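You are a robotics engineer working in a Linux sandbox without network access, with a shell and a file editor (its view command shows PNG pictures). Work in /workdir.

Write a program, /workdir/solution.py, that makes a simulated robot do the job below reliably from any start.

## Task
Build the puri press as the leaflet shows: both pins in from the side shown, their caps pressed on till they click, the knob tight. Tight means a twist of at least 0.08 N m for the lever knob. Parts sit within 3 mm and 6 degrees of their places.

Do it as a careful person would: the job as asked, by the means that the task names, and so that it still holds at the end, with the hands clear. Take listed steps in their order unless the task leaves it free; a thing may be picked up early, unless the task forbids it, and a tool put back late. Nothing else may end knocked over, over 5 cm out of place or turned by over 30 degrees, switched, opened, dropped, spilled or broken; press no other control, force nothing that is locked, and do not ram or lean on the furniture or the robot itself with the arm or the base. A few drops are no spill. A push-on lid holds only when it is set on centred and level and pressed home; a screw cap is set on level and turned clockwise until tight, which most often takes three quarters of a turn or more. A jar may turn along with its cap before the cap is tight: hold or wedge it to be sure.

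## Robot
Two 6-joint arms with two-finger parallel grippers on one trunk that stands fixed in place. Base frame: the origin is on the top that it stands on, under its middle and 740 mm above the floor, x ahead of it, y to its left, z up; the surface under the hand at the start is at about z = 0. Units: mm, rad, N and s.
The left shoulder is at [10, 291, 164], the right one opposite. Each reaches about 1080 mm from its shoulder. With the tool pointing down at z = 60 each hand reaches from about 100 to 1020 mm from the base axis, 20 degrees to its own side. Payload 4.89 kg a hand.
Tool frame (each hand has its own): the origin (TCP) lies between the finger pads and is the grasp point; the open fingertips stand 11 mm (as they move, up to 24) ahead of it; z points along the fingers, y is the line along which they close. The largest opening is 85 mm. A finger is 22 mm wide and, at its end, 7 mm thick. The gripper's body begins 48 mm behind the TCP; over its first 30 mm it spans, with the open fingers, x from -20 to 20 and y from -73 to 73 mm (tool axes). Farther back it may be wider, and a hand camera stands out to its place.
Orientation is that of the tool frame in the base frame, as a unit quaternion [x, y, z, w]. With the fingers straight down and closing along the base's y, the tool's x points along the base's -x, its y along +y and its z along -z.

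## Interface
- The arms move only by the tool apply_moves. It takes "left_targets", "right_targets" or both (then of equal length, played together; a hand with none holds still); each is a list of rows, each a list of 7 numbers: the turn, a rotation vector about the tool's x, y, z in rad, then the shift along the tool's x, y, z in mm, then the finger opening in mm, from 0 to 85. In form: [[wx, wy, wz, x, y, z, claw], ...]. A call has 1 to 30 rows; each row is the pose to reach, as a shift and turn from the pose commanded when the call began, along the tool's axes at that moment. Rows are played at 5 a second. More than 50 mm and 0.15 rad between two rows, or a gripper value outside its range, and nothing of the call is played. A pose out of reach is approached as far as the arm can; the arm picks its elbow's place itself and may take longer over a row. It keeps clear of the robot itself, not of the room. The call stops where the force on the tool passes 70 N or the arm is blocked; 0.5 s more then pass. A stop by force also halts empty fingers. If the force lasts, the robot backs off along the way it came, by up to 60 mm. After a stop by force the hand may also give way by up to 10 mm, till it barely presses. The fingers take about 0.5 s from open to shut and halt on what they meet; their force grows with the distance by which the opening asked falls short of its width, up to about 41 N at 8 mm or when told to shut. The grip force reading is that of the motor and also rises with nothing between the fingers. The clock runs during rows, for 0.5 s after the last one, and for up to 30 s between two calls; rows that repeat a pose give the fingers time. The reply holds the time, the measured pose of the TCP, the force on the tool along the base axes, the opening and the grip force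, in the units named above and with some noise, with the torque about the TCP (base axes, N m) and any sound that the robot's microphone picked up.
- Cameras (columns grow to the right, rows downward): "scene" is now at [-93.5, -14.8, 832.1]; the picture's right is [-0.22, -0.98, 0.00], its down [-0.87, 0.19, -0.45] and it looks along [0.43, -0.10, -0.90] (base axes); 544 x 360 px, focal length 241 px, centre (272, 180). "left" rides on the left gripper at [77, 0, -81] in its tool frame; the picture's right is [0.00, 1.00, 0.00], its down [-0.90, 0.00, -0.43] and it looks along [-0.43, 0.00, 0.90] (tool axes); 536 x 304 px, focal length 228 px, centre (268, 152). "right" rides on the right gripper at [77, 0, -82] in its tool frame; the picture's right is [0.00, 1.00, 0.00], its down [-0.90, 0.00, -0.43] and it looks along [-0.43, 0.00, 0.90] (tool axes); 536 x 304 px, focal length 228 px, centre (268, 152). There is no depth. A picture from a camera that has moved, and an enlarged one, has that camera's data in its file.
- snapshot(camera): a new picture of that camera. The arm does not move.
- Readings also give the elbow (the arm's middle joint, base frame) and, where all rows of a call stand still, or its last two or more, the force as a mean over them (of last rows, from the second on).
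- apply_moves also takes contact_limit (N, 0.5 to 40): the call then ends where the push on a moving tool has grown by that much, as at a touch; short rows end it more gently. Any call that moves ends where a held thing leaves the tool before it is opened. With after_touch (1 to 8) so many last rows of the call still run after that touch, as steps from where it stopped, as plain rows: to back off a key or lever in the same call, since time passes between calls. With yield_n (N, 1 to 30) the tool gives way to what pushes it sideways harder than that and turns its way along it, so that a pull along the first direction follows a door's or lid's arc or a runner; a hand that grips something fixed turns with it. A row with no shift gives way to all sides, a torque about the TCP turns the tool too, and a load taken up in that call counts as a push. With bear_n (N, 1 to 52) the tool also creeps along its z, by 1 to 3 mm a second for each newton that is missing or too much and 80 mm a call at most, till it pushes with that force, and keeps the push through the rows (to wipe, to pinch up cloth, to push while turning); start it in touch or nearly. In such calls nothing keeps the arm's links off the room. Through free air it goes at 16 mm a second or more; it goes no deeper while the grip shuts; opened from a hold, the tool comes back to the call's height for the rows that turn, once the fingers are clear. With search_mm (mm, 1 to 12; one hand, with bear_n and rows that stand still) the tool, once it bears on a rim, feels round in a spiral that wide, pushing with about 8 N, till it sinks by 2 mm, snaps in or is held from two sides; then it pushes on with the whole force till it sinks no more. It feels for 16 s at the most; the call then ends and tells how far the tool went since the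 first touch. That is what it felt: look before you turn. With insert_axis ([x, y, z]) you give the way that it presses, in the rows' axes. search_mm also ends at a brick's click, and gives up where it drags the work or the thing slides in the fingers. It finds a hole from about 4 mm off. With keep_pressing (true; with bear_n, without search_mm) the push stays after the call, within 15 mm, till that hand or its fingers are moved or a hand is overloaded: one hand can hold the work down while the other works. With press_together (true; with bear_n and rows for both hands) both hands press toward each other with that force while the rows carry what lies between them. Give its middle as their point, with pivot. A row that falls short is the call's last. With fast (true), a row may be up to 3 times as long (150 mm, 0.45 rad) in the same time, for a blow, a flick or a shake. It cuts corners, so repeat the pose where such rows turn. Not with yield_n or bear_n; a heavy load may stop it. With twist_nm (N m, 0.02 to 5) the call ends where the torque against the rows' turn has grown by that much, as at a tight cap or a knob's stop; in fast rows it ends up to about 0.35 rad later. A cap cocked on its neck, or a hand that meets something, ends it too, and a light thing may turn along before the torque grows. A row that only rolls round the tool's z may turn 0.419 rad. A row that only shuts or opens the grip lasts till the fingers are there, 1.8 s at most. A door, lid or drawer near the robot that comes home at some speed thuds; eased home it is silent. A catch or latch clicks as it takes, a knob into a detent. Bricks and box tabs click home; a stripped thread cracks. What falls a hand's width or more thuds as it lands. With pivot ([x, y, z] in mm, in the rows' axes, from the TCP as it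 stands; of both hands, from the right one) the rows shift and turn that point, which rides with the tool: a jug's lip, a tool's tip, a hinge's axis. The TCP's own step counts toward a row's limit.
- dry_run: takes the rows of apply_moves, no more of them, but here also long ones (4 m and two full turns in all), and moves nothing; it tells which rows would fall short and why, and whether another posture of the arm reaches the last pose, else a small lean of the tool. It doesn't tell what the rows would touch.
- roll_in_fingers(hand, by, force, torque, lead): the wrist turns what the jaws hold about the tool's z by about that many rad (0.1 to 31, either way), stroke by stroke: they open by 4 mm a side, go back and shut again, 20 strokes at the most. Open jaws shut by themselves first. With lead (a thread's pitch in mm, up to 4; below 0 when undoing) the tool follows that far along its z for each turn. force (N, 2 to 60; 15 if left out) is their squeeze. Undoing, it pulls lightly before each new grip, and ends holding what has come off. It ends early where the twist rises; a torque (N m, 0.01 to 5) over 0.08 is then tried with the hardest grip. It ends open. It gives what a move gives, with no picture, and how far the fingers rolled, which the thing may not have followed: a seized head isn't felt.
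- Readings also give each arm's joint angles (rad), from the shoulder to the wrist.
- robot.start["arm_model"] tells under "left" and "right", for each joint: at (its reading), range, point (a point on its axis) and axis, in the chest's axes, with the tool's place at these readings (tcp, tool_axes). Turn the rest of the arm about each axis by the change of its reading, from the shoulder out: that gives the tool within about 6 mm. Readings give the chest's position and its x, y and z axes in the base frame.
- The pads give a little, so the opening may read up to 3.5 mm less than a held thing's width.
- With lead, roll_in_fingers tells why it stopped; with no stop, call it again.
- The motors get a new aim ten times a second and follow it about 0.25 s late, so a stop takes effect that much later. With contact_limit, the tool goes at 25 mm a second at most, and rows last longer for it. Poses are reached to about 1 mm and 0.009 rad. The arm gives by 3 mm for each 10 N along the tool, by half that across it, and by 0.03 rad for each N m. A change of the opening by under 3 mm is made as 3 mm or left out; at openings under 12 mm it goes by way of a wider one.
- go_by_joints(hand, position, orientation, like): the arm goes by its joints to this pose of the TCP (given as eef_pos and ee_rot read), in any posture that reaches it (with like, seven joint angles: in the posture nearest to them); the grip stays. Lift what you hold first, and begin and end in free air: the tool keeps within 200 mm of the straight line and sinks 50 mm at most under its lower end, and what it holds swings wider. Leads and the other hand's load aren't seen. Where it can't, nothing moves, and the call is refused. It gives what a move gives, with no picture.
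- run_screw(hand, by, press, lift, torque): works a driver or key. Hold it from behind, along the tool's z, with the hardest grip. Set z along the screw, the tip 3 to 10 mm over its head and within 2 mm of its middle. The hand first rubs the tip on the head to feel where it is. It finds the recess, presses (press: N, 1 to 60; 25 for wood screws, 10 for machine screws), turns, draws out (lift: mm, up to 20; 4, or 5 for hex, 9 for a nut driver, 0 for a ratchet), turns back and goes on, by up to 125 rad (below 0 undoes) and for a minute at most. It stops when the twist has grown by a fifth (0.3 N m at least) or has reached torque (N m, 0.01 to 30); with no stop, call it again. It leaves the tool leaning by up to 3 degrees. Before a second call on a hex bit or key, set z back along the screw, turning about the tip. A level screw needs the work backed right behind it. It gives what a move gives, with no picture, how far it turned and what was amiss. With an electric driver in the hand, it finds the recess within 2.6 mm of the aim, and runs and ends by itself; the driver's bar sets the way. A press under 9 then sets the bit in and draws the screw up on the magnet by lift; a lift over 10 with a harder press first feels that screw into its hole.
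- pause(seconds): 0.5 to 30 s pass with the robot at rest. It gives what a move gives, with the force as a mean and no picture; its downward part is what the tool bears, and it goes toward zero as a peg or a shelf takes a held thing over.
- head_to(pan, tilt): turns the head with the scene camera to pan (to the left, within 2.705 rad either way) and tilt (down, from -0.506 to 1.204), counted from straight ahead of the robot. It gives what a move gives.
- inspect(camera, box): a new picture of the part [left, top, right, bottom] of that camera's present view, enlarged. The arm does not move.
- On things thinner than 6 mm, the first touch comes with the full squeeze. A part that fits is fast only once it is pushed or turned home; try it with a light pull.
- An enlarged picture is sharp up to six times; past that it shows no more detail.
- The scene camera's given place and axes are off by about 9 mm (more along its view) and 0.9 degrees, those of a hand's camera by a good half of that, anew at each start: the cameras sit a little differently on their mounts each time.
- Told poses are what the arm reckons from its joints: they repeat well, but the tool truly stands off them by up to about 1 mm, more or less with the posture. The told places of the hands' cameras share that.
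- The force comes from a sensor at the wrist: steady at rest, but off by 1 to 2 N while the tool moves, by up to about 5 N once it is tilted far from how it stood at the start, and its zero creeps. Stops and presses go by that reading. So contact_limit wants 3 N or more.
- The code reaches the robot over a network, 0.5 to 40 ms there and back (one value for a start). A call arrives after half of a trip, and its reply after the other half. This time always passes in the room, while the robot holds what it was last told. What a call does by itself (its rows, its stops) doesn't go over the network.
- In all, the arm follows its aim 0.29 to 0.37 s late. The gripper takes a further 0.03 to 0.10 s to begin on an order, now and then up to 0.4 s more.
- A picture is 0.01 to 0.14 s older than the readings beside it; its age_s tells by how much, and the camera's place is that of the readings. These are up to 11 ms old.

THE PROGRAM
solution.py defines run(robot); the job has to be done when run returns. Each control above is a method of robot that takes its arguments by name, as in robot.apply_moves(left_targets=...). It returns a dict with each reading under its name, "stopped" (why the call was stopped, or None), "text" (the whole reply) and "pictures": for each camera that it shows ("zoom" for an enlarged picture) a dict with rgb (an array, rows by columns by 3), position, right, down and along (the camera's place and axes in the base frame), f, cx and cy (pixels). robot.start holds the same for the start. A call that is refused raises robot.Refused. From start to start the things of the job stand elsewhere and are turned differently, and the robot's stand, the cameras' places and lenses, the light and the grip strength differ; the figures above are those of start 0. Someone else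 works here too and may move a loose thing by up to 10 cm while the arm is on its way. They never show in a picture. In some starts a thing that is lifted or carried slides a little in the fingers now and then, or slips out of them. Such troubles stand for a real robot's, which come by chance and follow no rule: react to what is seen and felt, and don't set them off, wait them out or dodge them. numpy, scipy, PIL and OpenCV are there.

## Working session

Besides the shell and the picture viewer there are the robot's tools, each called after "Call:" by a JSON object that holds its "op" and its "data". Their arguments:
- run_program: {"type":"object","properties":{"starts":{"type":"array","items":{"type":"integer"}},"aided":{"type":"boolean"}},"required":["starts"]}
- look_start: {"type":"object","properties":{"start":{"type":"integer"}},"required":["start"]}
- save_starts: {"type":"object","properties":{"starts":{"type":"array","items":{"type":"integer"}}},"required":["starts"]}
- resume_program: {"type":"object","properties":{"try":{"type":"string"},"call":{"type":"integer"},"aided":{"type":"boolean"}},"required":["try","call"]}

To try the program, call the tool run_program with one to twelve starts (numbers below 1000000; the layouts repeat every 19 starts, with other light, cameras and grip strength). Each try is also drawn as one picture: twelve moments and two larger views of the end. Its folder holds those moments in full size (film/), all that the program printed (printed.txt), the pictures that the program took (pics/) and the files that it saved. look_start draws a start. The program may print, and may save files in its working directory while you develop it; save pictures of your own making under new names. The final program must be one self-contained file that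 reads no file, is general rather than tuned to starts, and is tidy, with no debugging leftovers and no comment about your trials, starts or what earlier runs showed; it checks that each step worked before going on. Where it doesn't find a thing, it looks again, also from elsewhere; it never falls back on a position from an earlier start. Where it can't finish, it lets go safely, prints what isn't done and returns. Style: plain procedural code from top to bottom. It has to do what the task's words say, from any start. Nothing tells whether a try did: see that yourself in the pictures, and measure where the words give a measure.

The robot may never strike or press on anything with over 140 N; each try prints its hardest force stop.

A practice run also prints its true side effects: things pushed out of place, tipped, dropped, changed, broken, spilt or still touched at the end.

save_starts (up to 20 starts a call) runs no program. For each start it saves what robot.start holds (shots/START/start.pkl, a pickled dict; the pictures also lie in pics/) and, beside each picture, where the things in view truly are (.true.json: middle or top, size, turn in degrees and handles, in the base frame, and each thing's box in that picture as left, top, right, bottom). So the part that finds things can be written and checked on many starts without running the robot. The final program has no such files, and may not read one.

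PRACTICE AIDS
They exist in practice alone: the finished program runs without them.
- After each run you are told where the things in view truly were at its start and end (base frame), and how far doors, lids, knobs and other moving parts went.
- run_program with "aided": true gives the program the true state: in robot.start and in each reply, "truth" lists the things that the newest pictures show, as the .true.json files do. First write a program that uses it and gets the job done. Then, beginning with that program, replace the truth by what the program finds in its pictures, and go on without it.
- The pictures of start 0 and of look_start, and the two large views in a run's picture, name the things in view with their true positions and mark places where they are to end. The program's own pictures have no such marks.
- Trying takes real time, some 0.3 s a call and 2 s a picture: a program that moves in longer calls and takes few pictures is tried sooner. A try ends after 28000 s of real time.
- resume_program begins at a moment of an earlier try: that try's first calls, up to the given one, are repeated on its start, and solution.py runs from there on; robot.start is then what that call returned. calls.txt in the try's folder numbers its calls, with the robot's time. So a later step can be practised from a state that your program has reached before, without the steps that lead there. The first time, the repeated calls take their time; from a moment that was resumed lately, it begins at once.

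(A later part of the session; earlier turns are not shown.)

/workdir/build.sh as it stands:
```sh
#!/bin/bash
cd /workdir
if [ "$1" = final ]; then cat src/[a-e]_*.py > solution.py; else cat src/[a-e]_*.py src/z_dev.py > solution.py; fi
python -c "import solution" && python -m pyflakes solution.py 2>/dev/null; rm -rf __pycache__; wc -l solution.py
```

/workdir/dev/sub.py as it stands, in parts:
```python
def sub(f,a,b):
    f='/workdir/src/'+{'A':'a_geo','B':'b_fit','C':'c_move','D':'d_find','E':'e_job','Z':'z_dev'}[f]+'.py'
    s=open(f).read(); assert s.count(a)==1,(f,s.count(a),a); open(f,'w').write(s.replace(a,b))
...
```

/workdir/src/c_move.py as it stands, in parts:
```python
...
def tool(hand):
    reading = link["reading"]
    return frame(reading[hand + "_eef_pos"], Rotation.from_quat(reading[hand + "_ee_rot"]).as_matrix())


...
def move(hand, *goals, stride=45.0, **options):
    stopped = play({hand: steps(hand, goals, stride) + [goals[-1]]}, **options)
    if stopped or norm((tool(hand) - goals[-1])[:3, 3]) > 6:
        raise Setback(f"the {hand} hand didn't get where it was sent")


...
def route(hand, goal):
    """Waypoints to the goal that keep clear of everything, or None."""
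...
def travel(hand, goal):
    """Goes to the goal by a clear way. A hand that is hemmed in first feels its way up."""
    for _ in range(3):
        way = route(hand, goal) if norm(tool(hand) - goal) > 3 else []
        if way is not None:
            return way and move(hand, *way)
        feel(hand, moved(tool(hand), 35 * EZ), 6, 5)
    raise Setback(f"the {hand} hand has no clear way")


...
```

```bash
cd /workdir; head -c 29000 src/e_job.py
```

```text
# ---------------------------------------------------------------- picking up and putting down

# name: what it goes onto, its pose there, and how far before that it is lined up
STEPS = {
    "plate": ("base", frame([0, 0, 20]), 26),
    "far pin": ("base", frame([93.2, LUG, 31], turn(-np.pi / 2 * EX)), 59),
    "far cap": ("base", frame([93.2, -LUG, 30], turn(np.pi / 2 * EX)), 16),
    "lever": ("base", frame([-93.2, 0, 54.2]), 26),
    "near pin": ("base", frame([-93.2, LUG, 54.2], turn(-np.pi / 2 * EX)), 59),
    "near cap": ("base", frame([-93.2, -LUG, 53.2], turn(np.pi / 2 * EX)), 16),
    "knob": ("lever", frame([205.4, 0, 8]), 17),
}
# Ways to hold a part: the point between the pads, the roll about the part's x that puts the
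# pads on it, its width there, and how far the fingertips reach past the point.
HOLDS = {
    "plate": [((15, 0, 17), 0, 18, 8)],
    "lever": [((x, 0, 0), roll * np.pi / 2, 16, 5) for roll in (0, 1, -1, 2) for x in (80, 105, 130, 160)],
    "pin": [((0, 0, 13), 0, 16, 5), ((0, 0, -20), 0, 8, 3)],
    "cap": [((0, 0, 13), 0, 18, 5), ((0, 0, 8), np.pi / 2, 16, 4)],
    "knob": [((0, 0, 17), 0, 31, 8)],
}
# The end of a part that the hand's own camera is best on.
CAMERA_SIDE = {"plate": EX, "lever": -EX, "pin": EZ, "cap": EZ, "knob": 0 * EZ}
PIN_SHORT = 5       # a pin is let go this far out; it is pushed home together with its cap


def goal(name):
    return where[STEPS[name][0]] @ STEPS[name][1]


def miss(name):
    """How far the part is from its place: across its way in, along it, and in angle."""
    T = inv(goal(name)) @ where[name]
    if kind(name) in ROUND:
        return norm(T[:2, 3]), T[2, 3], norm(swing(EZ, T[:3, 2]))
    return norm(T[:2, 3]), T[2, 3], norm(rotvec(T[:3, :3]))


def started(name):
    """Whether a pin is in its hole, a cap on its pin, or the knob on its stud."""
    across, along, angle = miss(name)
    return kind(name) in ROUND and across < 3.5 and angle < 0.25 and -4 < along < STEPS[name][2] - 5.5


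def grips(name):
    """The grips on a part, each with its pose in the tool frame and whether it suits the building."""
    what = kind(name)
    for rank, (point, roll, width, depth) in enumerate(HOLDS[what]):
        if what not in ROUND:
            turns = [(pitch, flip) for pitch in (14, 15, 16, 17, 18) for flip in (0, np.pi)]
        else:
            turns = [(pitch, 0) for pitch in ([0] if roll else range(-15, 17))]
        for pitch, flip in turns:
            R = turn(pitch * np.pi / 16 * EY) @ turn(flip * EZ) @ turn(roll * EX)
            suits = {"knob": pitch == 16, "cap": pitch in (8, 9), "pin": 6 <= abs(pitch) <= 9}.get(what, True)
            yield dict(pose=frame((fingertip(width) - depth) * EZ, R) @ frame(-np.array(point)), width=width,
                       suits=suits and not (rank if what in ROUND else roll), roll=abs(roll),
                       cost=0.1 * rank + 0.15 * (R[0] @ CAMERA_SIDE[what] < -0.1))


def stances(name, pose, grip):
    """The tool poses that hold the part at this pose with this grip, the most upright first."""
    spins, back = [0.0], inv(grip["pose"])
    if kind(name) in ROUND:
        spins = np.arctan2(-pose[2, 1], -pose[2, 0]) - np.arctan2(back[1, 2], back[0, 2]) + np.arange(20) * np.pi / 10
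    poses = [pose @ frame(R=turn(spin * EZ)) @ back for spin in spins]
    return sorted((T for T in poses if T[2, 2] < -0.45 and abs(T[2, 1]) < 0.8), key=lambda T: T[2, 2])


def strain(hand, T):
    return 1 + T[2, 2] + 0.5 * abs(T[2, 1]) + 0.02 * abs(unfold(hand, T)[6] - easy_yaw(hand, T))


def above(T):
    """Where the tool comes from to take or leave a thing at this pose."""
    return moved(T, 10 * EZ - 40 * T[:3, 2])


def has_room(name, grip, T, floor):
    """Whether the hand has the room to come, hold the part with the tool at this pose, and go."""
    return all(at(T, dots(shape))[:, 2].min() > floor + 1
               and room(shape, T, [name]) > 0.8 and room(shape, (T + above(T)) / 2, [name]) > 0.8
               for shape in (gripper(grip["width"]), gripper(grip["width"] + 12)))


def workable(hand, name, grip, T, floor, also=()):
    return has_room(name, grip, T, floor) and attainable(hand, [above(T), T, moved(T, 10 * EZ), *also])


def in_hand(name):
    """The grip on a held part as it was last seen."""
    return dict(held[name]["grip"], pose=held[name]["pose"])


def pick_options(hand, name):
    """Grips with their tool poses, the easiest first and those that have failed last."""
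    options = [(grip, T) for grip in grips(name) for T in stances(name, where[name], grip)]
    return sorted(options, key=lambda option: option[0]["cost"] + strain(hand, option[1]) + sum(
        0.6 * np.exp(-(norm((option[1] - snag) * [30, 30, 30, 1]) / 22) ** 2) for snag in snags))


def floor_under(name):
    return min(at(where[name], dots(SHAPES[kind(name)]))[:, 2].min() - 1, BOARD)


def build_stance(hand, name, grip):
    """The tool pose in which the hand puts the part on with this grip, or None."""
    place = goal(name) @ frame(PIN_SHORT * EZ * (kind(name) == "pin"))
    for T in sorted(stances(name, place, grip), key=lambda T: strain(hand, T))[:8]:
        if workable(hand, name, grip, T, BOARD, [moved(T, STEPS[name][2] * place[:3, 2])]):
            return T
    return None


def rest_options(hand, name, grip, rests):
    """Tool poses that lay the part on a free spot in one of these ways, the best first."""
    spots, options = link["free spot"] + lattice((45, 45, 0), 22.5), []
    crowd = [gap(SHAPES[kind(n)], at(inv(T), spots)) for n, T in where.items() if n != name]
    free = spots[np.argmax(np.minimum(np.min(crowd, 0), 70) - 0.1 * norm(spots - link["free spot"], axis=1))]
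    for rank, (lie, _) in enumerate(rests):
        for yaw in np.arange(4) * np.pi / 2:
            R = turn(yaw * EZ) @ turn(lie)
            pose = frame(free - R @ MIDDLE[kind(name)], R)
            pose[2, 3] += BOARD + 0.7 - at(pose, dots(SHAPES[kind(name)]))[:, 2].min()
            askew = 1 - R[:, 2] @ goal(name)[:3, 2]
            if room(SHAPES[kind(name)], pose, [name]) > 3:
                options += [(rank + 0.2 * askew + strain(hand, T), T) for T in stances(name, pose, grip)]
    return [T for _, T in sorted(options, key=lambda option: option[0])[:10]]


def rest_stance(hand, name, grip, rests, floor=BOARD):
    return next((T for T in rest_options(hand, name, grip, rests) if workable(hand, name, grip, T, floor)), None)


def plan_pick(name):
    """The hand, grip and tool pose to pick the part up with, and where to lay it down again
    if it can't be built in with any grip that it offers now."""
    nearer, floor, rests = nearer_hand(middle(name)), floor_under(name), RESTS[kind(name)]
    builder = {"pin": "left", "cap": "right"}.get(kind(name), nearer)
    go_home(OTHER[builder])
    for grip, T in pick_options(builder, name):
        if (grip["suits"] or name == "lever") and workable(builder, name, grip, T, floor):
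            if grip["roll"] or started(name) or build_stance(builder, name, grip) is not None:
                return builder, grip, T, None
    now = np.argmin([norm(turn(lie)[2] - where[name][2, :3]) if kind(name) not in ROUND
                     else abs(turn(lie)[2, 2] - where[name][2, 2]) for lie, _ in rests])
    for choice in (rests[:1], rests[1:2] if name == "knob" and now == 3 else rests[now:now + 1]):
        for hand in (nearer, OTHER[nearer]):
            go_home(OTHER[hand])
            for grip, T in pick_options(hand, name):
                if has_room(name, grip, T, floor) and rest_options(hand, name, grip, choice):
                    rest = rest_stance(hand, name, grip, choice) if workable(hand, name, grip, T, floor) else None
                    if rest is not None:
                        return hand, grip, T, rest
    raise Setback(f"no hand can get at the {name}")


def pick_up(hand, name, grip, T, views):
    """Takes a last look from close above, grips the part and lifts it, or takes it from the other hand."""
    planned, in_place = where[name], started(name)
    set_fingers(hand, grip["width"] + 14)
    travel(hand, above(T))
    view = look(hand, middle(name), SPREAD[kind(name)] + 12)
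    if not identify(views + [view], name, middle(name), 10) or match([view], name, where[name])[1] < 0.5 * SEEN:
        raise Setback(f"the {name} isn't where it was")
    new = with_spin(name, where[name], grip["pose"], T)
    if norm((new - T)[:3, :3]) > 0.4 or norm(middle(name) - middle(name, planned)) > 8:
        raise Setback(f"the {name} lies otherwise than it seemed")
    T = new
    move(hand, above(T), moved(T, -28 * T[:3, 2]))
    short = feel(hand, T, 6, 3)
    if short > 4:
        snags.append(T)
        shift(hand, above(T)[:3, 3] - T[:3, 3])
        raise Setback(f"the fingers met something on their way to the {name}")
    if short > 0.8:
        shift(hand, -1.5 * T[:3, 2])
    set_fingers(hand, 0)
    if not -4.5 < opening(hand) - grip["width"] < 2.5:
        snags.append(T)
        let_go(hand, grip["width"])
        raise Setback(f"the fingers didn't close on the {name}")
    giver, pose = held.get(name), grip["pose"].copy()
    pose[:3, 3] += (inv(tool(hand)) @ T)[:3, 3] * [1, 0, 1]
    held[name] = dict(hand=hand, grip=grip, pose=pose)
    where[name] = tool(hand) @ pose
    if giver:
        let_go(giver["hand"], giver["grip"]["width"])
    elif not in_place:
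        move(hand, moved(tool(hand), 10 * EZ), above(tool(hand)), stride=12)


def with_spin(name, pose, in_hand, like):
    """The tool pose that has the part at this pose; for a round part, the one most like the given one."""
    if kind(name) in ROUND:
        R = pose[:3, :3].T @ like[:3, :3] @ in_hand[:3, :3]
        pose = pose @ frame(R=turn(np.arctan2(R[1, 0] - R[0, 1], R[0, 0] + R[1, 1]) * EZ))
    return pose @ inv(in_hand)


def let_go(hand, width):
    for name in loads(hand):
        del held[name]
    set_fingers(hand, width + 12)
    move(hand, above(tool(hand)), stride=15)


def lower(hand, T, beyond):
    """Lowers the load till it touches. Tells how far above T that was."""
    feel(hand, moved(T, -beyond * EZ), 3.5, 1.5)
    return (tool(hand) - T)[2, 3]


def put_down(name, T):
    hand, width = held[name]["hand"], held[name]["grip"]["width"]
    travel(hand, above(T))
    move(hand, moved(T, 10 * EZ), stride=15)
    lower(hand, T, 15)
    let_go(hand, width)


def lay_aside(name):
    hand = held[name]["hand"]
    go_home(OTHER[hand])
    rest = rest_stance(hand, name, in_hand(name), RESTS[kind(name)], BOARD - 8)
    if rest is None:
        raise Setback(f"there is nowhere to lay the {name}")
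    put_down(name, rest)


def hand_over(name):
    """Passes a part that lay on its side or back to the other hand, a quarter turn more upright."""
    giver, roll = held[name]["hand"], held[name]["grip"]["roll"]
    taker = OTHER[giver]
    go_home(taker)
    for yaw in (0, np.pi):
        R = turn(-SIDE[giver] * np.pi / 4 * EX) @ turn(yaw * EZ) @ DOWN
        offer = frame(link["free spot"] + 70 * EZ - R @ middle(name, held[name]["pose"]), R)
        for grip in sorted(grips(name), key=lambda grip: grip["cost"]):
            for T in stances(name, offer @ held[name]["pose"], grip):
                if (grip["roll"] < roll and apart(gripper(30), offer, gripper(30), T) > 12
                        and has_room(name, grip, T, BOARD) and attainable(giver, [offer])):
                    travel(giver, offer)
                    if attainable(taker, [above(T), T]):
                        return pick_up(taker, name, grip, T, [look(giver, middle(name), SPREAD[name])])
    raise Setback(f"the {name} can't be passed from hand to hand")


def fetch(name):
    """Gets the part into a hand with a grip that suits the building."""
    for _ in range(4):
        views = locate(name)
        hand, grip, T, rest = plan_pick(name)
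        pick_up(hand, name, grip, T, views)
        if rest is None:
            while held[name]["grip"]["roll"]:
                hand_over(name)
            return
        put_down(name, rest)
    raise Setback(f"the {name} won't lie right")


# ---------------------------------------------------------------- building

def joint(name):
    """The point at which the part meets the base."""
    return at(goal(name), [93.2, 0, 11] if name == "plate" else [0, 0, 0])


def track(views, name, axes, play, reach):
    """The pose of a thing that has most likely not moved, and its match."""
    results = [home_in(views, name, where[name], axes, play, 0)]
    if results[0][1] < SURE + 0.1:
        evidence, share, pose = home_in(views, name, where[name], axes, 3 * np.array(play), reach)
        results.append((evidence - 3 - 0.2 * abs(evidence), share, pose))
    return best(results)[2], best(results)[1]


def measure(name, point, radius):
    """Fits the part and what it goes onto to a picture from each hand."""
    views, under = [look(hand, point, radius) for hand in SIDE], STEPS[name][0]
    guesses = {under: (np.eye(3), [1.5, 1.5, 0.8, 0.2, 0.2, 1]), name: (np.eye(3), [2, 2, 2, 3, 3, 3])}
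    if name in held:
        guesses[name] = (tool(held[name]["hand"])[:3, :3], [3, 0.6, 3, 0.5, 8, 0.5])
    for thing, (axes, play) in guesses.items():
        pose, share = track(views, thing, axes, play, 8)
        if share < 0.7 * SEEN:
            raise Setback(f"the {thing} isn't to be seen where it should be")
        guesses[thing] = (pose, axes, play)
    poses = fit(views, guesses, [1, 0.7, 0.5])
    place_base(poses.get("base", where["base"]))
    where.update(poses)
    if name in held:
        held[name]["pose"] = inv(tool(held[name]["hand"])) @ where[name]


def aim(name, before=0.0):
    """The tool pose that has the held part so far before its place, as the things stand now."""
    return with_spin(name, goal(name) @ frame(before * EZ), held[name]["pose"], tool(held[name]["hand"]))


def watch(hand, name, attempt):
    """Brings the free hand to where its camera sees the part go on."""
    outward = np.sign((joint(name) - middle("base"))[0])
    bearing = -SIDE[hand] * (np.pi / 2 + outward * (0.35, -0.35, 0.7, 0)[attempt % 4])
    lookout(hand, joint(name), bearing, 0.85, 290, name, STEPS[name][0])


def line_up(name, attempt):
    """Brings the held part in front of its place and corrects till both cameras see it in line."""
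    hand, lead, small = held[name]["hand"], STEPS[name][2], kind(name) in ROUND
    go_home(OTHER[hand])
    T = build_stance(hand, name, in_hand(name))
    if T is None:
        raise Setback(f"the {name} can't be brought to its place")
    travel(hand, moved(T, 50 * EZ))
    watch(OTHER[hand], name, attempt)
    measure(name, joint(name) + 25 * EZ, 65 if small else 100)
    for _ in range(5):
        T = aim(name, lead)
        if norm((T - tool(hand))[:3, :3]) > 0.45 or not has_room(name, in_hand(name), T, BOARD):
            raise Setback(f"the {name} has shifted too far in the fingers")
        tip = at(inv(goal(name)), joint(name)) - lead * EZ
        off = at(inv(goal(name)) @ where[name], tip) - tip
        if norm(off[:2]) < 1.2 and abs(off[2] - lead) < 6:
            return settle(hand, T)
        over = moved(T, max((tool(hand) - T)[2, 3], 0) * EZ)
        move(hand, *[over] * (norm(over - T) > 10), T, stride=5, contact_limit=8)
        measure(name, joint(name) + min(lead / 2, 15) * goal(name)[:3, 2], 45 if small else 60)
    raise Setback(f"the {name} won't line up")


def withdraw(name):
    hand = held[name]["hand"]
    shift(hand, (STEPS[name][2] - miss(name)[1]) * goal(name)[:3, 2], 8)
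    raise Setback(f"the {name} caught on its way in")


def lay_on(name):
    hand = held[name]["hand"]
    if lower(hand, aim(name), 3) > 2.5:
        withdraw(name)
    let_go(hand, held[name]["grip"]["width"])


def push_pin(name):
    hand = held[name]["hand"]
    if feel(hand, aim(name, PIN_SHORT), 6) > 3:
        withdraw(name)
    let_go(hand, held[name]["grip"]["width"])


def brace(hand, point):
    """Brings the shut fingertips against the point on the hinge's line, from the hand's own side."""
    axes, side = where["base"][:3, :3], SIDE[hand]
    set_fingers(hand, 0)
    for lean in (0, 0.3, -0.3, 0.55):
        for tilt in (0.4, 0.55, 0.3, 0.15):
            for facing in (1, -1):
                R = axes @ turn(lean * EY) @ turn(-side * tilt * EX) @ turn(-facing * side * np.pi / 2 * EZ) @ DOWN
                T = frame(point - R @ [-11 * facing, 0, fingertip(0) - 2], R)
                before, beyond = (moved(T, side * d * axes[:, 1]) for d in (8, -PIN_SHORT - 5))
                high = moved(before, 40 * EZ)
                if (clearance(hand, before) > 2 and apart(gripper(0), beyond, *hand_shape(OTHER[hand])) > 14
                        and reaches(hand, [high, before, beyond]) and route(hand, high)):
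                    travel(hand, high)
                    move(hand, before, stride=15)
                    return feel(hand, beyond, 3.5, 1.2)
    raise Setback(f"the {hand} hand can't get behind the hinge")


def squeeze(name):
    """Closes both hands in along the hinge till the cap clicks, and eases off again."""
    axis, link["heard"], done = where["base"][:3, 1], "", 0.0
    before = force("left")
    while "snap" not in link["heard"] and done < 12 and (force("left") - before) @ axis < 30:
        play({hand: [moved(tool(hand), -1.2 * side * axis)] * 2 for hand, side in SIDE.items()})
        done += 1.2
    if "snap" in link["heard"]:
        fast.append(name)
    push = np.clip((force("left") - before) @ axis, 0, 40)
    play({hand: [moved(tool(hand), 0.15 * push * side * axis)] * 2 for hand, side in SIDE.items()})


def press_cap(name):
    """The left fingertips back the pin's head while the right hand presses the cap on."""
    axis, width = where["base"][:3, 1], held[name]["grip"]["width"]
    try:
        brace("left", at(where[name.replace("cap", "pin")], 16 * EZ))
        if feel("right", aim(name), 4, 1.2) > 8.5:
            withdraw(name)
        squeeze(name)
        let_go("right", width)
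        if name not in fast:
            brace("right", at(goal(name), 20 * EZ))
            squeeze(name)
            shift("right", 40 * EZ - 6 * axis)
    finally:
        if norm(tool("left")[:3, 3] - joint(name)) < 130:
            move("left", moved(tool("left"), 6 * axis), moved(tool("left"), 8 * axis + 45 * EZ), stride=15)
    if name not in fast:
        raise Setback(f"the {name} didn't click")


def screw_knob(name):
    hand, grip = held[name]["hand"], held[name]["grip"]
    if lower(hand, aim(name), 0) > 10.3:
        withdraw(name)
    del held[name]
    set_fingers(hand, 42)
    settle(hand, with_spin(name, goal(name) @ frame(7 * EZ), grip["pose"], tool(hand)))
    for _ in range(6):
        stopped = take_note(link["robot"].roll_in_fingers(hand=hand, by=15, force=15, torque=0.15, lead=1.25))
        claw[hand] = round(opening(hand))
        if stopped:
            break
    where[name] = goal(name)
    if "torque asked for" in (stopped or ""):
        fast.append(name)
    let_go(hand, 34)
    if name not in fast:
        raise Setback("the knob didn't come tight")


def check(name, attempt):
    """Looks from both hands whether the part sits on its place."""
    for hand in SIDE:
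        if norm(tool(hand)[:3, 3] - joint(name)) > 330 or (attempt and name in fast):
            watch(hand, name, attempt)
    measure(name, joint(name), 90 if kind(name) not in ROUND else 50)
    limits = (3, PIN_SHORT + 5, 0.17) if kind(name) == "pin" else (2.5, 2.8, 0.1)
    if (np.abs(miss(name)) > limits).any():
        raise Setback(f"the {name} doesn't sit right")


def build(name, attempt):
    """Puts one part on. On a further attempt it first looks round, and now and then grips anew."""
    if attempt:
        take_stock(0.5 * (attempt % 3))
    if name in held and (attempt % 2 == 0 or build_stance(held[name]["hand"], name, in_hand(name)) is None):
        lay_aside(name)
    if name not in fast:
        if name not in held:
            fetch(name)
        hand = held[name]["hand"]
        if not started(name):
            line_up(name, attempt)
        {"pin": push_pin, "cap": press_cap, "knob": screw_knob}.get(kind(name), lay_on)(name)
        watch(OTHER[hand], name, attempt)
    check(name, attempt)
    built.append(name)


def true_up(attempt):
    """Looks over the whole press. If plate or lever stand askew in their hinges, a pinch over
    both brings them to the middle."""
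    centre, askew = middle("base") + 20 * EZ, 0
    go_home(*SIDE)
    for hand, side in SIDE.items():
        lookout(hand, centre, -side * (np.pi / 2 + 0.2 * attempt), 0.6, 300, "plate", "lever")
    for name in ("plate", "lever"):
        measure(name, centre, 120)
        askew = max(askew, abs(at(inv(goal(name)), middle(name))[1]))
    if askew > 1.8:
        hand = list(SIDE)[attempt % 2]
        T = goal("plate") @ frame([15, 0, 9 + fingertip(18) + 4], DOWN)
        go_home(OTHER[hand])
        set_fingers(hand, 45)
        travel(hand, moved(T, 60 * EZ))
        if feel(hand, T, 6, 4) < 3:
            settle(hand, T)
            set_fingers(hand, 0)
        let_go(hand, 30)
        raise Setback("plate or lever stood askew")


def prepare(attempt):
    """Finds everything. The place of the plate, which is the first to go, serves to lay parts on."""
    calibrate(attempt)
    take_stock(0.5 * attempt)
    if "plate" not in where:
        raise Setback("the plate isn't to be seen")
    link["free spot"] = middle("plate") * [1, 1, 0] + BOARD * EZ


def persist(step, attempts):
    """Tries a step till it works. Tells whether it did."""
    for attempt in range(attempts):
        try:
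            step(attempt)
            return True
        except (Setback, link["robot"].Refused) as setback:
            print(f"Setback: {setback}.")
    return False


def clear_hands(attempt):
    """Lays down what is still held, at worst right where it is, and takes the hands away."""
    for name in list(held):
        hand, width = held[name]["hand"], held[name]["grip"]["width"]
        if attempt == 0:
            lay_aside(name)
        else:
            lower(hand, tool(hand), tool(hand)[2, 3])
            let_go(hand, width)
    for hand in SIDE:
        if attempt:
            shift(hand, 40 * EZ)
        go_home(hand)


def run(robot):
    link.update(robot=robot, reading=robot.start, heard="")
    for camera, picture in robot.start["pictures"].items():
        place = inv(tool(camera)) @ told(picture) if camera in SIDE else told(picture)
        lens[camera] = dict(place=place, f=picture["f"], centre=np.array([picture["cx"], picture["cy"]]))
        mount[camera] = np.zeros(6)
    claw.update(left=85, right=85)
    for hand, side in SIDE.items():
        high = frame([*tool(hand)[:2, 3], max(tool(hand)[2, 3], 370)], tool(hand)[:3, :3])
        play({hand: steps(hand, [high, frame([480, 560 * side, 370], DOWN)])})
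    done = persist(prepare, 4) and all(persist(partial(build, name), 9) for name in STEPS) and persist(true_up, 4)
    persist(clear_hands, 3)
    missing = [name for name in STEPS if name not in built] or ["setting plate and lever straight"]
    print("The press is built." if done else f"Not done: {', '.join(missing)}.")
```

```bash
cd /workdir; tail -c +29001 src/e_job.py; cat src/z_dev.py; cat dev/lg.sh dev/rep.py dev/sub.py dev/stack.py
```

```text
# ================================================================ development wrappers
import time as _time, pickle as _pickle
np.set_printoptions(precision=2, suppress=True, linewidth=200)
_D = dict(n=0, t0=_time.time(), truth={}, depth=0, dry=0, keep=[])
def _log(*a):
    with open('log.txt', 'a') as f:
        print(f"{link.get('reading',{}).get('clock',0):6.1f} {_time.time()-_D['t0']:5.0f}", '  '*_D['depth'], *a, file=f)
def _ps(n, T):
    return 'None' if T is None else f"{middle(n,T).round(1)} z{T[:3,2].round(2)} yaw{np.degrees(np.arctan2(T[1,0],T[0,0])):.1f}"
def _draw(views, poses, txt):
    ims = []
    for view in views[-3:]:
        im = np.ascontiguousarray(view['raw']).copy()
        for n, T in poses.items():
            if T is None: continue
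            P, uv, ac, rim = traced(view, n, T); fr = unhidden(view, n, at(T, P))
            for p, k in zip(uv[fr], rim[fr]): cv2.circle(im, (int(p[0]*16-8), int(p[1]*16-8)), 9, (0,255,0) if k else (255,0,255), -1, cv2.LINE_AA, 4)
        cv2.putText(im, f"{_D['n']} {view['camera']} {txt}", (3, 12), 0, 0.42, (255,255,0), 1, cv2.LINE_AA)
        ims.append(cv2.resize(im, (536, 304)))
    cv2.imwrite(f"d{_D['n']:03d}.jpg", np.hstack(ims)[:, :, ::-1], [1, 88]); _D['n'] += 1
    return f"d{_D['n']-1:03d}"
def _wrap(name, before=None, after=None):
    f = globals()[name]
    def g(*a, **k):
        if before: _log(name, before(*a, **k)); _D['depth'] += 1
        try: r = f(*a, **k)
        except Setback as e:
            _log('!!', name, e); raise
        finally:
            if before: _D['depth'] -= 1
        if after:
            t = after(r, *a, **k)
            if t is not None: _log('<' + name, t)
        return r
    globals()[name] = g
def _mv(r, camera, picture, hands):
    r['hs'] = [(round(opening(h)), tool(h)) for h in SIDE]; r['raw'] = picture['rgb']; _D['keep'].append(r); del _D['keep'][:-8]
    for v in _D['keep'][:-3]: v['maps'].clear()
def _note(r, reply):
    odd = [f"{k}: {str(v)[:150]}" for k, v in reply.items() if 'reach' in k or k == 'heard']
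    if r or odd: return f"{str(r)[:60]} {odd} FL{force('left')} FR{force('right')}"
def _meas(r, name, point, radius):
    V = _D['keep'][-2:]; ns = [STEPS[name][0], name]
    T = inv(goal(name)) @ where[name]
    s = f"{name} rel {T[:3,3]} rot {rotvec(T[:3,:3]) if kind(name) not in ROUND else T[:3,2]} base {where['base'][:3,3]} {np.degrees(rotvec(where['base'][:3,:3])[2]):.2f} sh {np.array([[match([v],n,where[n])[1] for v in V] for n in ns]).ravel()} off {np.abs([v['off'][:3] for v in V]).max():.2f}"
    if name in ('plate', 'lever'): s += f" mid {at(inv(goal(name)), middle(name))[1]:.1f}"
    if name in held:
        D = held[name]['pose'] @ inv(held[name]['grip']['pose']); s += f" inhand {(held[name]['pose']-held[name]['grip']['pose'])[:3,3]} {rotvec(D[:3,:3])[1]:.3f}"
    return s + ' ' + _draw(V, {n: where[n] for n in ns}, 'measure ' + name)
def _ident(r, views, name, point, reach):
    return f"{name} {r} {_ps(name, where.get(name))} sh {np.array([match([v],name,where[name])[1] for v in views]) if name in where else ''} " + _draw(views, {name: where.get(name)}, 'identify ' + name)
def _stock(r, veer):
    V = _D['keep'][-3:]
    return _draw(V, where, 'stock') + ''.join(f"\n        {n} {_ps(n,T)} {match(V,n,T)[1]:.2f}" for n, T in where.items())
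def _dry(r, *a): _D['dry'] += 1
def _tp(T): return None if T is None else f"{T[:3,3].round()} z{T[:3,2].round(2)} x{T[:3,0].round(2)}"
import copy as _copy
def _dumping(name, count):
    f = globals()[name]
    def g(*a, **k):
        state = _copy.deepcopy(dict(where=where, mount=mount, held=held, built=built, reading={k: v for k, v in link['reading'].items() if k[:4] in ('left', 'righ')}))
        try: return f(*a, **k)
        finally:
            V = a[0] if name == 'identify' else _D['keep'][-count:]
            state.update(call=name, args=a[1:] if name == 'identify' else a, views=[dict(camera=v['camera'], told=v['told'], f=v['f'], centre=v['centre'], png=cv2.imencode('.jpg', v['raw'], [1, 97])[1], hands=v['hs']) for v in V])
            _pickle.dump(state, open(f"s{_D['n']:03d}.pkl", 'wb'))
    globals()[name] = g
_dumping('measure', 2); _dumping('identify', 0); _dumping('take_stock', 3)
_measure = measure
def measure(name, point, radius):
    try: return _measure(name, point, radius)
    except Setback:
        _log('measure failed', _draw(_D['keep'][-2:], {n: where[n] for n in (STEPS[name][0], name)}, 'FAILED ' + name)); raise
_wrap('settle', after=lambda r, h, g: f"{h} {(tool(h)-g)[:3,3]} {norm((tool(h)-g)[:3,:3]):.3f}")
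_wrap('make_view', after=_mv); _wrap('take_note', after=_note); _wrap('measure', after=_meas); _wrap('identify', after=_ident)
_wrap('take_stock', after=_stock); _wrap('reaches', after=_dry)
_wrap('calibrate', before=lambda a: a, after=lambda r, a: f"{_ps('base', where['base'])} L{mount['left']} R{mount['right']} sh {np.array([match([v],'base',where['base'])[1] for v in _D['keep'][-7:]])}")
_wrap('build', before=lambda n, a: f'{n.upper()} {a}')
_wrap('lookout', after=lambda r, h, *a: f"{h} {_tp(tool(h))} dry {_D['dry']}")
_wrap('plan_pick', after=lambda r, n: f"{r[0]} {_tp(r[2])} rest {_tp(r[3])} dry {_D['dry']}")
_wrap('pick_up', after=lambda r, h, *a: f"opening {opening(h)} grip {link['reading'][h+'_grasp_force']}")
_wrap('feel', after=lambda r, h, *a: f"{h} short {r:.1f} F{force(h)}")
_wrap('lower', after=lambda r, h, *a: f"{h} height {r:.1f} F{force(h)}")
_wrap('brace', after=lambda r, h, *a: f"{h} {_tp(tool(h))} dry {_D['dry']}")
_wrap('squeeze', after=lambda r, n: f"{n in fast} FL{force('left')} FR{force('right')}")
_wrap('put_down', before=lambda n, T: n); _wrap('line_up', before=lambda n, a: n); _wrap('check', before=lambda n, a: n); _wrap('true_up', before=lambda a: a); _wrap('hand_over', before=lambda n: n)
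_wrap('overview', before=lambda *a: a)
_run = run
def run(robot):
    try: _run(robot)
    except Exception:
        import traceback; _log(traceback.format_exc()); raise
    _log('end')
#!/bin/bash
# lg.sh run pattern-to-drop
grep -v -e '<lookout' -e 'the force on the tool' /workdir/runs/$1/log.txt | sed -e 's/  */ /g' -e 's/\[ /[/g' | cut -c1-${2:-200}
import sys,time,pickle,glob; sys.path.insert(0,'/workdir/dev')
from show import sheet,label
exec(''.join(open(f).read() for f in sorted(glob.glob('/workdir/src/[a-e]_*.py'))))
np.set_printoptions(precision=2,suppress=True,linewidth=160)
def load(f):
    D=pickle.load(open(f,'rb')); V=[]
    for d,k in((where,'where'),(mount,'mount'),(held,'held')): d.clear(); d.update(D[k])
    built[:]=D['built']; link['reading']=D['reading']
    for v in D['views']:
        rgb=cv2.imdecode(v['png'],1)
        w=make_view(v['camera'],dict(rgb=rgb,position=v['told'][:3,3],right=v['told'][:3,0],down=v['told'][:3,1],along=v['told'][:3,2],f=v['f'],cx=v['centre'][0],cy=v['centre'][1]),[(gripper(o),T) for o,T in v['hands']]); w['raw']=rgb; V.append(w)
    return D,V
def draw(view,poses,txt='',sc=1):
    im=cv2.resize(view['raw'],None,fx=sc,fy=sc,interpolation=cv2.INTER_CUBIC)
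    for n,T in poses.items():
        P,uv,ac,rim=traced(view,n,T); fr=unhidden(view,n,at(T,P))
        for p,k in zip(uv[fr],rim[fr]): cv2.circle(im,(int(p[0]*sc*16-8),int(p[1]*sc*16-8)),10,(0,255,0) if k else (255,0,255),-1,cv2.LINE_AA,4)
    return label(im,txt)
def ps(n,T):
    return 'None' if T is None else f"{middle(n,T).round(1)} z{T[:3,2].round(2)} yaw{np.degrees(np.arctan2(T[1,0],T[0,0])):.1f}"
def sub(f,a,b):
    f='/workdir/src/'+{'A':'a_geo','B':'b_fit','C':'c_move','D':'d_find','E':'e_job','Z':'z_dev'}[f]+'.py'
    s=open(f).read(); assert s.count(a)==1,(f,s.count(a),a); open(f,'w').write(s.replace(a,b))
def func(f,name,new):
    """replace a whole top-level function"""
    import re
    f='/workdir/src/'+{'A':'a_geo','B':'b_fit','C':'c_move','D':'d_find','E':'e_job','Z':'z_dev'}[f]+'.py'
    s=open(f).read(); i=s.index(f'\ndef {name}(')+1; m=re.compile(r'\n\n\n(?=\S)').search(s,i); j=m.start() if m else len(s.rstrip('\n'))
    open(f,'w').write(s[:i]+new.strip('\n')+s[j:])
import sys,cv2,numpy as np,glob
d=glob.glob('/workdir/runs/'+sys.argv[1])[0]; cols=int(sys.argv[2]); ims=[cv2.imread(f'{d}/d{int(n):03d}.jpg') for n in sys.argv[3:]]
w=max(i.shape[1] for i in ims); ims=[np.pad(i,((0,0),(0,w-i.shape[1]),(0,0))) for i in ims]
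while len(ims)%cols: ims.append(ims[0]*0)
cv2.imwrite('/workdir/pics/m.png',np.vstack([np.hstack(ims[i:i+cols]) for i in range(0,len(ims),cols)]))
```

Call:
{"op": "run_program", "data": {"starts": [46,59,24,49,51,53], "aided": true}}

```text
start 46: the program crashed; ended at 221 s after 147 calls; force stops 0; side effects: wj puri plate is still touched; picture: runs/016_start46/film.png
truly, at the start (base frame, mm): press plate middle [374.0, 200.0, 25.0], turned 17.0 degrees; press lever middle [362.0, -161.0, 33.0], turned -105.0 degrees; hinge pin middle [237.0, 243.0, 26.0], turned -85.0 degrees; hinge pin middle [237.0, 139.0, 26.0], turned -85.0 degrees; lever knob middle [537.0, -268.0, 16.0], turned 108.0 degrees; pin cap middle [249.0, -233.0, 28.0], turned 0.0 degrees; pin cap middle [309.0, -233.0, 28.0], turned 0.0 degrees; puri press leaflet middle [608.0, -5.0, 133.0], turned -91.0 degrees; red chutney pot middle [528.0, 471.0, 26.0], turned -90.0 degrees; press base middle [332.0, 0.0, 45.0], turned -90.0 degrees; small bamboo board middle [340.0, 0.0, 13.0], turned -90.0 degrees; egg pakoda middle [444.0, 471.0, 25.0], turned -60.0 degrees; egg pakoda middle [368.0, 471.0, 25.0], turned 160.0 degrees; platter middle [450.0, 510.0, 6.0], turned -90.0 degrees
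truly, at the end (base frame, mm): press plate middle [345.0, 1.0, 96.0], turned -90.0 degrees; press lever middle [362.0, -161.0, 33.0], turned -105.0 degrees; hinge pin middle [237.0, 243.0, 26.0], turned -68.0 degrees; hinge pin middle [237.0, 139.0, 26.0], turned -68.0 degrees; lever knob middle [537.0, -268.0, 16.0], turned 108.0 degrees; pin cap middle [249.0, -233.0, 28.0], turned 0.0 degrees; pin cap middle [309.0, -233.0, 28.0], turned 0.0 degrees; press base middle [332.0, 0.0, 45.0], turned -90.0 degrees; small bamboo board middle [340.0, 0.0, 13.0], turned -90.0 degrees; puri press leaflet middle [608.0, -5.0, 133.0], turned -91.0 degrees
Setback: the plate slipped out of the fingers.
Setback: the plate isn't where it was.
Traceback (most recent call last):
  File "solution.py", line 1522, in run
    try: _run(robot)
         ~~~~^^^^^^^
  File "solution.py", line 1427, in run
    done = persist(prepare, 4) and all(persist(partial(build, name), 9) for name in STEPS) and persist(true_up, 4)
                                   ~~~^^^^^^^^^^^^^^^^^^^^^^^^^^^^^^^^^^^^^^^^^^^^^^^^^^^^
  File "solution.py", line 1427, in <genexpr>
    done = persist(prepare, 4) and all(persist(partial(build, name), 9) for name in STEPS) and persist(true_up, 4)
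                                       ~~~~~~~^^^^^^^^^^^^^^^^^^^^^^^^^
  File "solution.py", line 1395, in persist
    step(attempt)
    ~~~~^^^^^^^^^
  File "solution.py", line 1458, in g
    try: r = f(*a, **k)
             ~^^^^^^^^^
  File "solution.py", line 1352, in build
    line_up(name, attempt)
    ~~~~~~~^^^^^^^^^^^^^^^
  File "solution.py", line 1458, in g
    try: r = f(*a, **k)
             ~^^^^^^^^^
  File "solution.py", line 1233, in line_up
    move(hand, *[over] * (norm(over - T) > 10), T, stride=5, contact_limit=8)
                ~~~~~~~^~~~~~~~~~~~~~~~~~~~~~~
TypeError: can't multiply sequence by non-int of type 'numpy.bool'

start 59: the program crashed; ended at 133 s after 87 calls; force stops 0; side effects: wj puri plate is still touched; picture: runs/016_start59/film.png
truly, at the start (base frame, mm): press plate middle [269.0, 245.0, 25.0], turned -90.0 degrees; press lever middle [200.0, -143.0, 25.0], turned -87.0 degrees; hinge pin middle [137.0, 189.0, 26.0], turned -85.0 degrees; lever knob middle [347.0, -211.0, 28.0], turned -108.0 degrees; pin cap middle [149.0, -183.0, 28.0], turned 0.0 degrees; puri press leaflet middle [510.0, 134.0, 133.0], turned -90.0 degrees; red chutney pot middle [428.0, 521.0, 26.0], turned -90.0 degrees; egg pakoda middle [344.0, 521.0, 25.0], turned -60.0 degrees; green chutney pot middle [428.0, 599.0, 26.0], turned -90.0 degrees
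truly, at the end (base frame, mm): press plate middle [246.0, 51.0, 95.0], turned -90.0 degrees; press lever middle [200.0, -143.0, 25.0], turned -87.0 degrees; hinge pin middle [137.0, 293.0, 26.0], turned -77.0 degrees; hinge pin middle [137.0, 189.0, 26.0], turned -77.0 degrees; lever knob middle [347.0, -211.0, 28.0], turned -108.0 degrees; pin cap middle [149.0, -183.0, 28.0], turned 0.0 degrees; press base middle [232.0, 50.0, 45.0], turned -90.0 degrees; small bamboo board middle [240.0, 50.0, 13.0], turned -90.0 degrees; puri press leaflet middle [510.0, 134.0, 133.0], turned -90.0 degrees
Traceback (most recent call last):
  File "solution.py", line 1522, in run
    try: _run(robot)
         ~~~~^^^^^^^
  File "solution.py", line 1427, in run
    done = persist(prepare, 4) and all(persist(partial(build, name), 9) for name in STEPS) and persist(true_up, 4)
                                   ~~~^^^^^^^^^^^^^^^^^^^^^^^^^^^^^^^^^^^^^^^^^^^^^^^^^^^^
  File "solution.py", line 1427, in <genexpr>
    done = persist(prepare, 4) and all(persist(partial(build, name), 9) for name in STEPS) and persist(true_up, 4)
                                       ~~~~~~~^^^^^^^^^^^^^^^^^^^^^^^^^
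  File "solution.py", line 1395, in persist
    step(attempt)
    ~~~~^^^^^^^^^
  File "solution.py", line 1458, in g
    try: r = f(*a, **k)
             ~^^^^^^^^^
  File "solution.py", line 1352, in build
    line_up(name, attempt)
    ~~~~~~~^^^^^^^^^^^^^^^
  File "solution.py", line 1458, in g
    try: r = f(*a, **k)
             ~^^^^^^^^^
  File "solution.py", line 1233, in line_up
    move(hand, *[over] * (norm(over - T) > 10), T, stride=5, contact_limit=8)
                ~~~~~~~^~~~~~~~~~~~~~~~~~~~~~~
TypeError: can't multiply sequence by non-int of type 'numpy.bool'

start 24: the program crashed; ended at 133 s after 84 calls; force stops 0; side effects: wj puri plate is still touched; picture: runs/016_start24/film.png
truly, at the start (base frame, mm): press plate middle [365.0, 180.0, 25.0], turned 75.0 degrees; press lever middle [300.0, -193.0, 32.0], turned 103.0 degrees; hinge pin middle [237.0, 193.0, 26.0], turned -85.0 degrees; hinge pin middle [237.0, 89.0, 26.0], turned -85.0 degrees; lever knob middle [450.0, -224.0, 28.0], turned -61.0 degrees; puri press leaflet middle [600.0, -44.0, 133.0], turned -93.0 degrees; red chutney pot middle [528.0, 421.0, 26.0], turned -90.0 degrees; egg pakoda middle [444.0, 421.0, 25.0], turned -60.0 degrees; press base middle [332.0, -50.0, 45.0], turned -90.0 degrees; egg pakoda middle [368.0, 421.0, 25.0], turned 160.0 degrees
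truly, at the end (base frame, mm): press plate middle [345.0, -51.0, 95.0], turned -90.0 degrees; press lever middle [300.0, -193.0, 32.0], turned 103.0 degrees; hinge pin middle [237.0, 193.0, 26.0], turned -78.0 degrees; hinge pin middle [237.0, 89.0, 26.0], turned -78.0 degrees; lever knob middle [450.0, -224.0, 28.0], turned -61.0 degrees; press base middle [332.0, -50.0, 45.0], turned -90.0 degrees; small bamboo board middle [340.0, -50.0, 13.0], turned -90.0 degrees; puri press leaflet middle [600.0, -44.0, 133.0], turned -93.0 degrees
Traceback (most recent call last):
  File "solution.py", line 1522, in run
    try: _run(robot)
         ~~~~^^^^^^^
  File "solution.py", line 1427, in run
    done = persist(prepare, 4) and all(persist(partial(build, name), 9) for name in STEPS) and persist(true_up, 4)
                                   ~~~^^^^^^^^^^^^^^^^^^^^^^^^^^^^^^^^^^^^^^^^^^^^^^^^^^^^
  File "solution.py", line 1427, in <genexpr>
    done = persist(prepare, 4) and all(persist(partial(build, name), 9) for name in STEPS) and persist(true_up, 4)
                                       ~~~~~~~^^^^^^^^^^^^^^^^^^^^^^^^^
  File "solution.py", line 1395, in persist
    step(attempt)
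    ~~~~^^^^^^^^^
  File "solution.py", line 1458, in g
    try: r = f(*a, **k)
             ~^^^^^^^^^
  File "solution.py", line 1352, in build
    line_up(name, attempt)
    ~~~~~~~^^^^^^^^^^^^^^^
  File "solution.py", line 1458, in g
    try: r = f(*a, **k)
             ~^^^^^^^^^
  File "solution.py", line 1233, in line_up
    move(hand, *[over] * (norm(over - T) > 10), T, stride=5, contact_limit=8)
                ~~~~~~~^~~~~~~~~~~~~~~~~~~~~~~
TypeError: can't multiply sequence by non-int of type 'numpy.bool'

start 49: the program crashed; ended at 133 s after 78 calls; force stops 0; side effects: wj puri plate is still touched; picture: runs/016_start49/film.png
truly, at the start (base frame, mm): press plate middle [269.0, 245.0, 25.0], turned -90.0 degrees; press lever middle [243.0, -105.0, 33.0], turned -90.0 degrees; hinge pin middle [137.0, 189.0, 26.0], turned -85.0 degrees; lever knob middle [329.0, -161.0, 28.0], turned -16.0 degrees; red chutney pot middle [428.0, 521.0, 26.0], turned -90.0 degrees; puri press leaflet middle [493.0, 119.0, 133.0], turned -91.0 degrees; egg pakoda middle [344.0, 521.0, 25.0], turned -60.0 degrees; green chutney pot middle [428.0, 599.0, 26.0], turned -90.0 degrees; platter middle [350.0, 560.0, 6.0], turned -90.0 degrees
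truly, at the end (base frame, mm): press plate middle [246.0, 49.0, 94.0], turned -90.0 degrees; press lever middle [243.0, -105.0, 33.0], turned -90.0 degrees; hinge pin middle [137.0, 293.0, 26.0], turned -78.0 degrees; hinge pin middle [137.0, 189.0, 26.0], turned -78.0 degrees; lever knob middle [329.0, -161.0, 28.0], turned -16.0 degrees; press base middle [232.0, 50.0, 45.0], turned -90.0 degrees; small bamboo board middle [240.0, 50.0, 13.0], turned -90.0 degrees; puri press leaflet middle [493.0, 119.0, 133.0], turned -91.0 degrees
Traceback (most recent call last):
  File "solution.py", line 1522, in run
    try: _run(robot)
         ~~~~^^^^^^^
  File "solution.py", line 1427, in run
    done = persist(prepare, 4) and all(persist(partial(build, name), 9) for name in STEPS) and persist(true_up, 4)
                                   ~~~^^^^^^^^^^^^^^^^^^^^^^^^^^^^^^^^^^^^^^^^^^^^^^^^^^^^
  File "solution.py", line 1427, in <genexpr>
    done = persist(prepare, 4) and all(persist(partial(build, name), 9) for name in STEPS) and persist(true_up, 4)
                                       ~~~~~~~^^^^^^^^^^^^^^^^^^^^^^^^^
  File "solution.py", line 1395, in persist
    step(attempt)
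    ~~~~^^^^^^^^^
  File "solution.py", line 1458, in g
    try: r = f(*a, **k)
             ~^^^^^^^^^
  File "solution.py", line 1352, in build
    line_up(name, attempt)
    ~~~~~~~^^^^^^^^^^^^^^^
  File "solution.py", line 1458, in g
    try: r = f(*a, **k)
             ~^^^^^^^^^
  File "solution.py", line 1233, in line_up
    move(hand, *[over] * (norm(over - T) > 10), T, stride=5, contact_limit=8)
                ~~~~~~~^~~~~~~~~~~~~~~~~~~~~~~
TypeError: can't multiply sequence by non-int of type 'numpy.bool'

start 51: the program crashed; ended at 137 s after 86 calls; force stops 0; side effects: wj puri plate is still touched; picture: runs/016_start51/film.png
truly, at the start (base frame, mm): press plate middle [269.0, 245.0, 25.0], turned -90.0 degrees; press lever middle [243.0, -105.0, 33.0], turned -90.0 degrees; hinge pin middle [137.0, 189.0, 26.0], turned -85.0 degrees; lever knob middle [374.0, -237.0, 28.0], turned -3.0 degrees; puri press leaflet middle [520.0, -8.0, 133.0], turned -90.0 degrees; red chutney pot middle [428.0, 521.0, 26.0], turned -90.0 degrees; egg pakoda middle [344.0, 521.0, 25.0], turned -60.0 degrees; green chutney pot middle [428.0, 599.0, 26.0], turned -90.0 degrees; egg pakoda middle [268.0, 521.0, 25.0], turned 160.0 degrees; platter middle [350.0, 560.0, 6.0], turned -90.0 degrees; egg pakoda middle [344.0, 599.0, 25.0], turned -130.0 degrees; press base middle [232.0, 50.0, 45.0], turned -90.0 degrees; small bamboo board middle [240.0, 50.0, 13.0], turned -90.0 degrees
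truly, at the end (base frame, mm): press plate middle [246.0, 51.0, 95.0], turned -90.0 degrees; press lever middle [243.0, -105.0, 33.0], turned -90.0 degrees; hinge pin middle [137.0, 293.0, 26.0], turned -78.0 degrees; hinge pin middle [137.0, 189.0, 26.0], turned -78.0 degrees; lever knob middle [374.0, -237.0, 28.0], turned -3.0 degrees; press base middle [232.0, 50.0, 45.0], turned -90.0 degrees; small bamboo board middle [240.0, 50.0, 13.0], turned -90.0 degrees; puri press leaflet middle [520.0, -8.0, 133.0], turned -90.0 degrees
Traceback (most recent call last):
  File "solution.py", line 1522, in run
    try: _run(robot)
         ~~~~^^^^^^^
  File "solution.py", line 1427, in run
    done = persist(prepare, 4) and all(persist(partial(build, name), 9) for name in STEPS) and persist(true_up, 4)
                                   ~~~^^^^^^^^^^^^^^^^^^^^^^^^^^^^^^^^^^^^^^^^^^^^^^^^^^^^
  File "solution.py", line 1427, in <genexpr>
    done = persist(prepare, 4) and all(persist(partial(build, name), 9) for name in STEPS) and persist(true_up, 4)
                                       ~~~~~~~^^^^^^^^^^^^^^^^^^^^^^^^^
  File "solution.py", line 1395, in persist
    step(attempt)
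    ~~~~^^^^^^^^^
  File "solution.py", line 1458, in g
    try: r = f(*a, **k)
             ~^^^^^^^^^
  File "solution.py", line 1352, in build
    line_up(name, attempt)
    ~~~~~~~^^^^^^^^^^^^^^^
  File "solution.py", line 1458, in g
    try: r = f(*a, **k)
             ~^^^^^^^^^
  File "solution.py", line 1233, in line_up
    move(hand, *[over] * (norm(over - T) > 10), T, stride=5, contact_limit=8)
                ~~~~~~~^~~~~~~~~~~~~~~~~~~~~~~
TypeError: can't multiply sequence by non-int of type 'numpy.bool'

start 53: the program crashed; ended at 131 s after 78 calls; force stops 0; side effects: wj puri plate is still touched; picture: runs/016_start53/film.png
truly, at the start (base frame, mm): press plate middle [269.0, 195.0, 25.0], turned -90.0 degrees; press lever middle [195.0, -150.0, 33.0], turned 112.0 degrees; hinge pin middle [137.0, 243.0, 26.0], turned -85.0 degrees; hinge pin middle [137.0, 139.0, 26.0], turned -85.0 degrees; lever knob middle [356.0, -245.0, 28.0], turned 7.0 degrees; pin cap middle [149.0, -233.0, 28.0], turned 0.0 degrees; pin cap middle [209.0, -233.0, 28.0], turned 0.0 degrees; puri press leaflet middle [515.0, -28.0, 133.0], turned -90.0 degrees; red chutney pot middle [428.0, 471.0, 26.0], turned -90.0 degrees; egg pakoda middle [344.0, 471.0, 25.0], turned -60.0 degrees; green chutney pot middle [428.0, 549.0, 26.0], turned -90.0 degrees
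truly, at the end (base frame, mm): press plate middle [246.0, 1.0, 95.0], turned -90.0 degrees; press lever middle [195.0, -150.0, 33.0], turned 112.0 degrees; hinge pin middle [137.0, 243.0, 26.0], turned -71.0 degrees; hinge pin middle [137.0, 139.0, 26.0], turned -71.0 degrees; lever knob middle [356.0, -245.0, 28.0], turned 7.0 degrees; pin cap middle [149.0, -233.0, 28.0], turned 0.0 degrees; pin cap middle [209.0, -233.0, 28.0], turned 0.0 degrees; press base middle [232.0, 0.0, 45.0], turned -90.0 degrees; small bamboo board middle [240.0, 0.0, 13.0], turned -90.0 degrees; puri press leaflet middle [515.0, -28.0, 133.0], turned -90.0 degrees
Traceback (most recent call last):
  File "solution.py", line 1522, in run
    try: _run(robot)
         ~~~~^^^^^^^
  File "solution.py", line 1427, in run
    done = persist(prepare, 4) and all(persist(partial(build, name), 9) for name in STEPS) and persist(true_up, 4)
                                   ~~~^^^^^^^^^^^^^^^^^^^^^^^^^^^^^^^^^^^^^^^^^^^^^^^^^^^^
  File "solution.py", line 1427, in <genexpr>
    done = persist(prepare, 4) and all(persist(partial(build, name), 9) for name in STEPS) and persist(true_up, 4)
                                       ~~~~~~~^^^^^^^^^^^^^^^^^^^^^^^^^
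  File "solution.py", line 1395, in persist
    step(attempt)
    ~~~~^^^^^^^^^
  File "solution.py", line 1458, in g
    try: r = f(*a, **k)
             ~^^^^^^^^^
  File "solution.py", line 1352, in build
    line_up(name, attempt)
    ~~~~~~~^^^^^^^^^^^^^^^
  File "solution.py", line 1458, in g
    try: r = f(*a, **k)
             ~^^^^^^^^^
  File "solution.py", line 1233, in line_up
    move(hand, *[over] * (norm(over - T) > 10), T, stride=5, contact_limit=8)
                ~~~~~~~^~~~~~~~~~~~~~~~~~~~~~~
TypeError: can't multiply sequence by non-int of type 'numpy.bool'
```

```bash
cd /workdir; cat > /tmp/e.py <<'E'
exec(open('dev/sub.py').read())
sub('E','''        move(hand, *[over] * (norm(over - T) > 10), T, stride=5, contact_limit=8)
''','''        move(hand, *([over, T] if norm(over - T) > 10 else [T]), stride=5, contact_limit=8)
''')
sub('C','''        way = route(hand, goal) if norm(tool(hand) - goal) > 3 else []
        if way is not None:
            return way and move(hand, *way)
        feel''','''        if norm(tool(hand) - goal) < 3:
            return
        way = route(hand, goal)
        if way:
            return move(hand, *way)
        feel''')
E
python /tmp/e.py; ./build.sh
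```

```text
1527 solution.py
```

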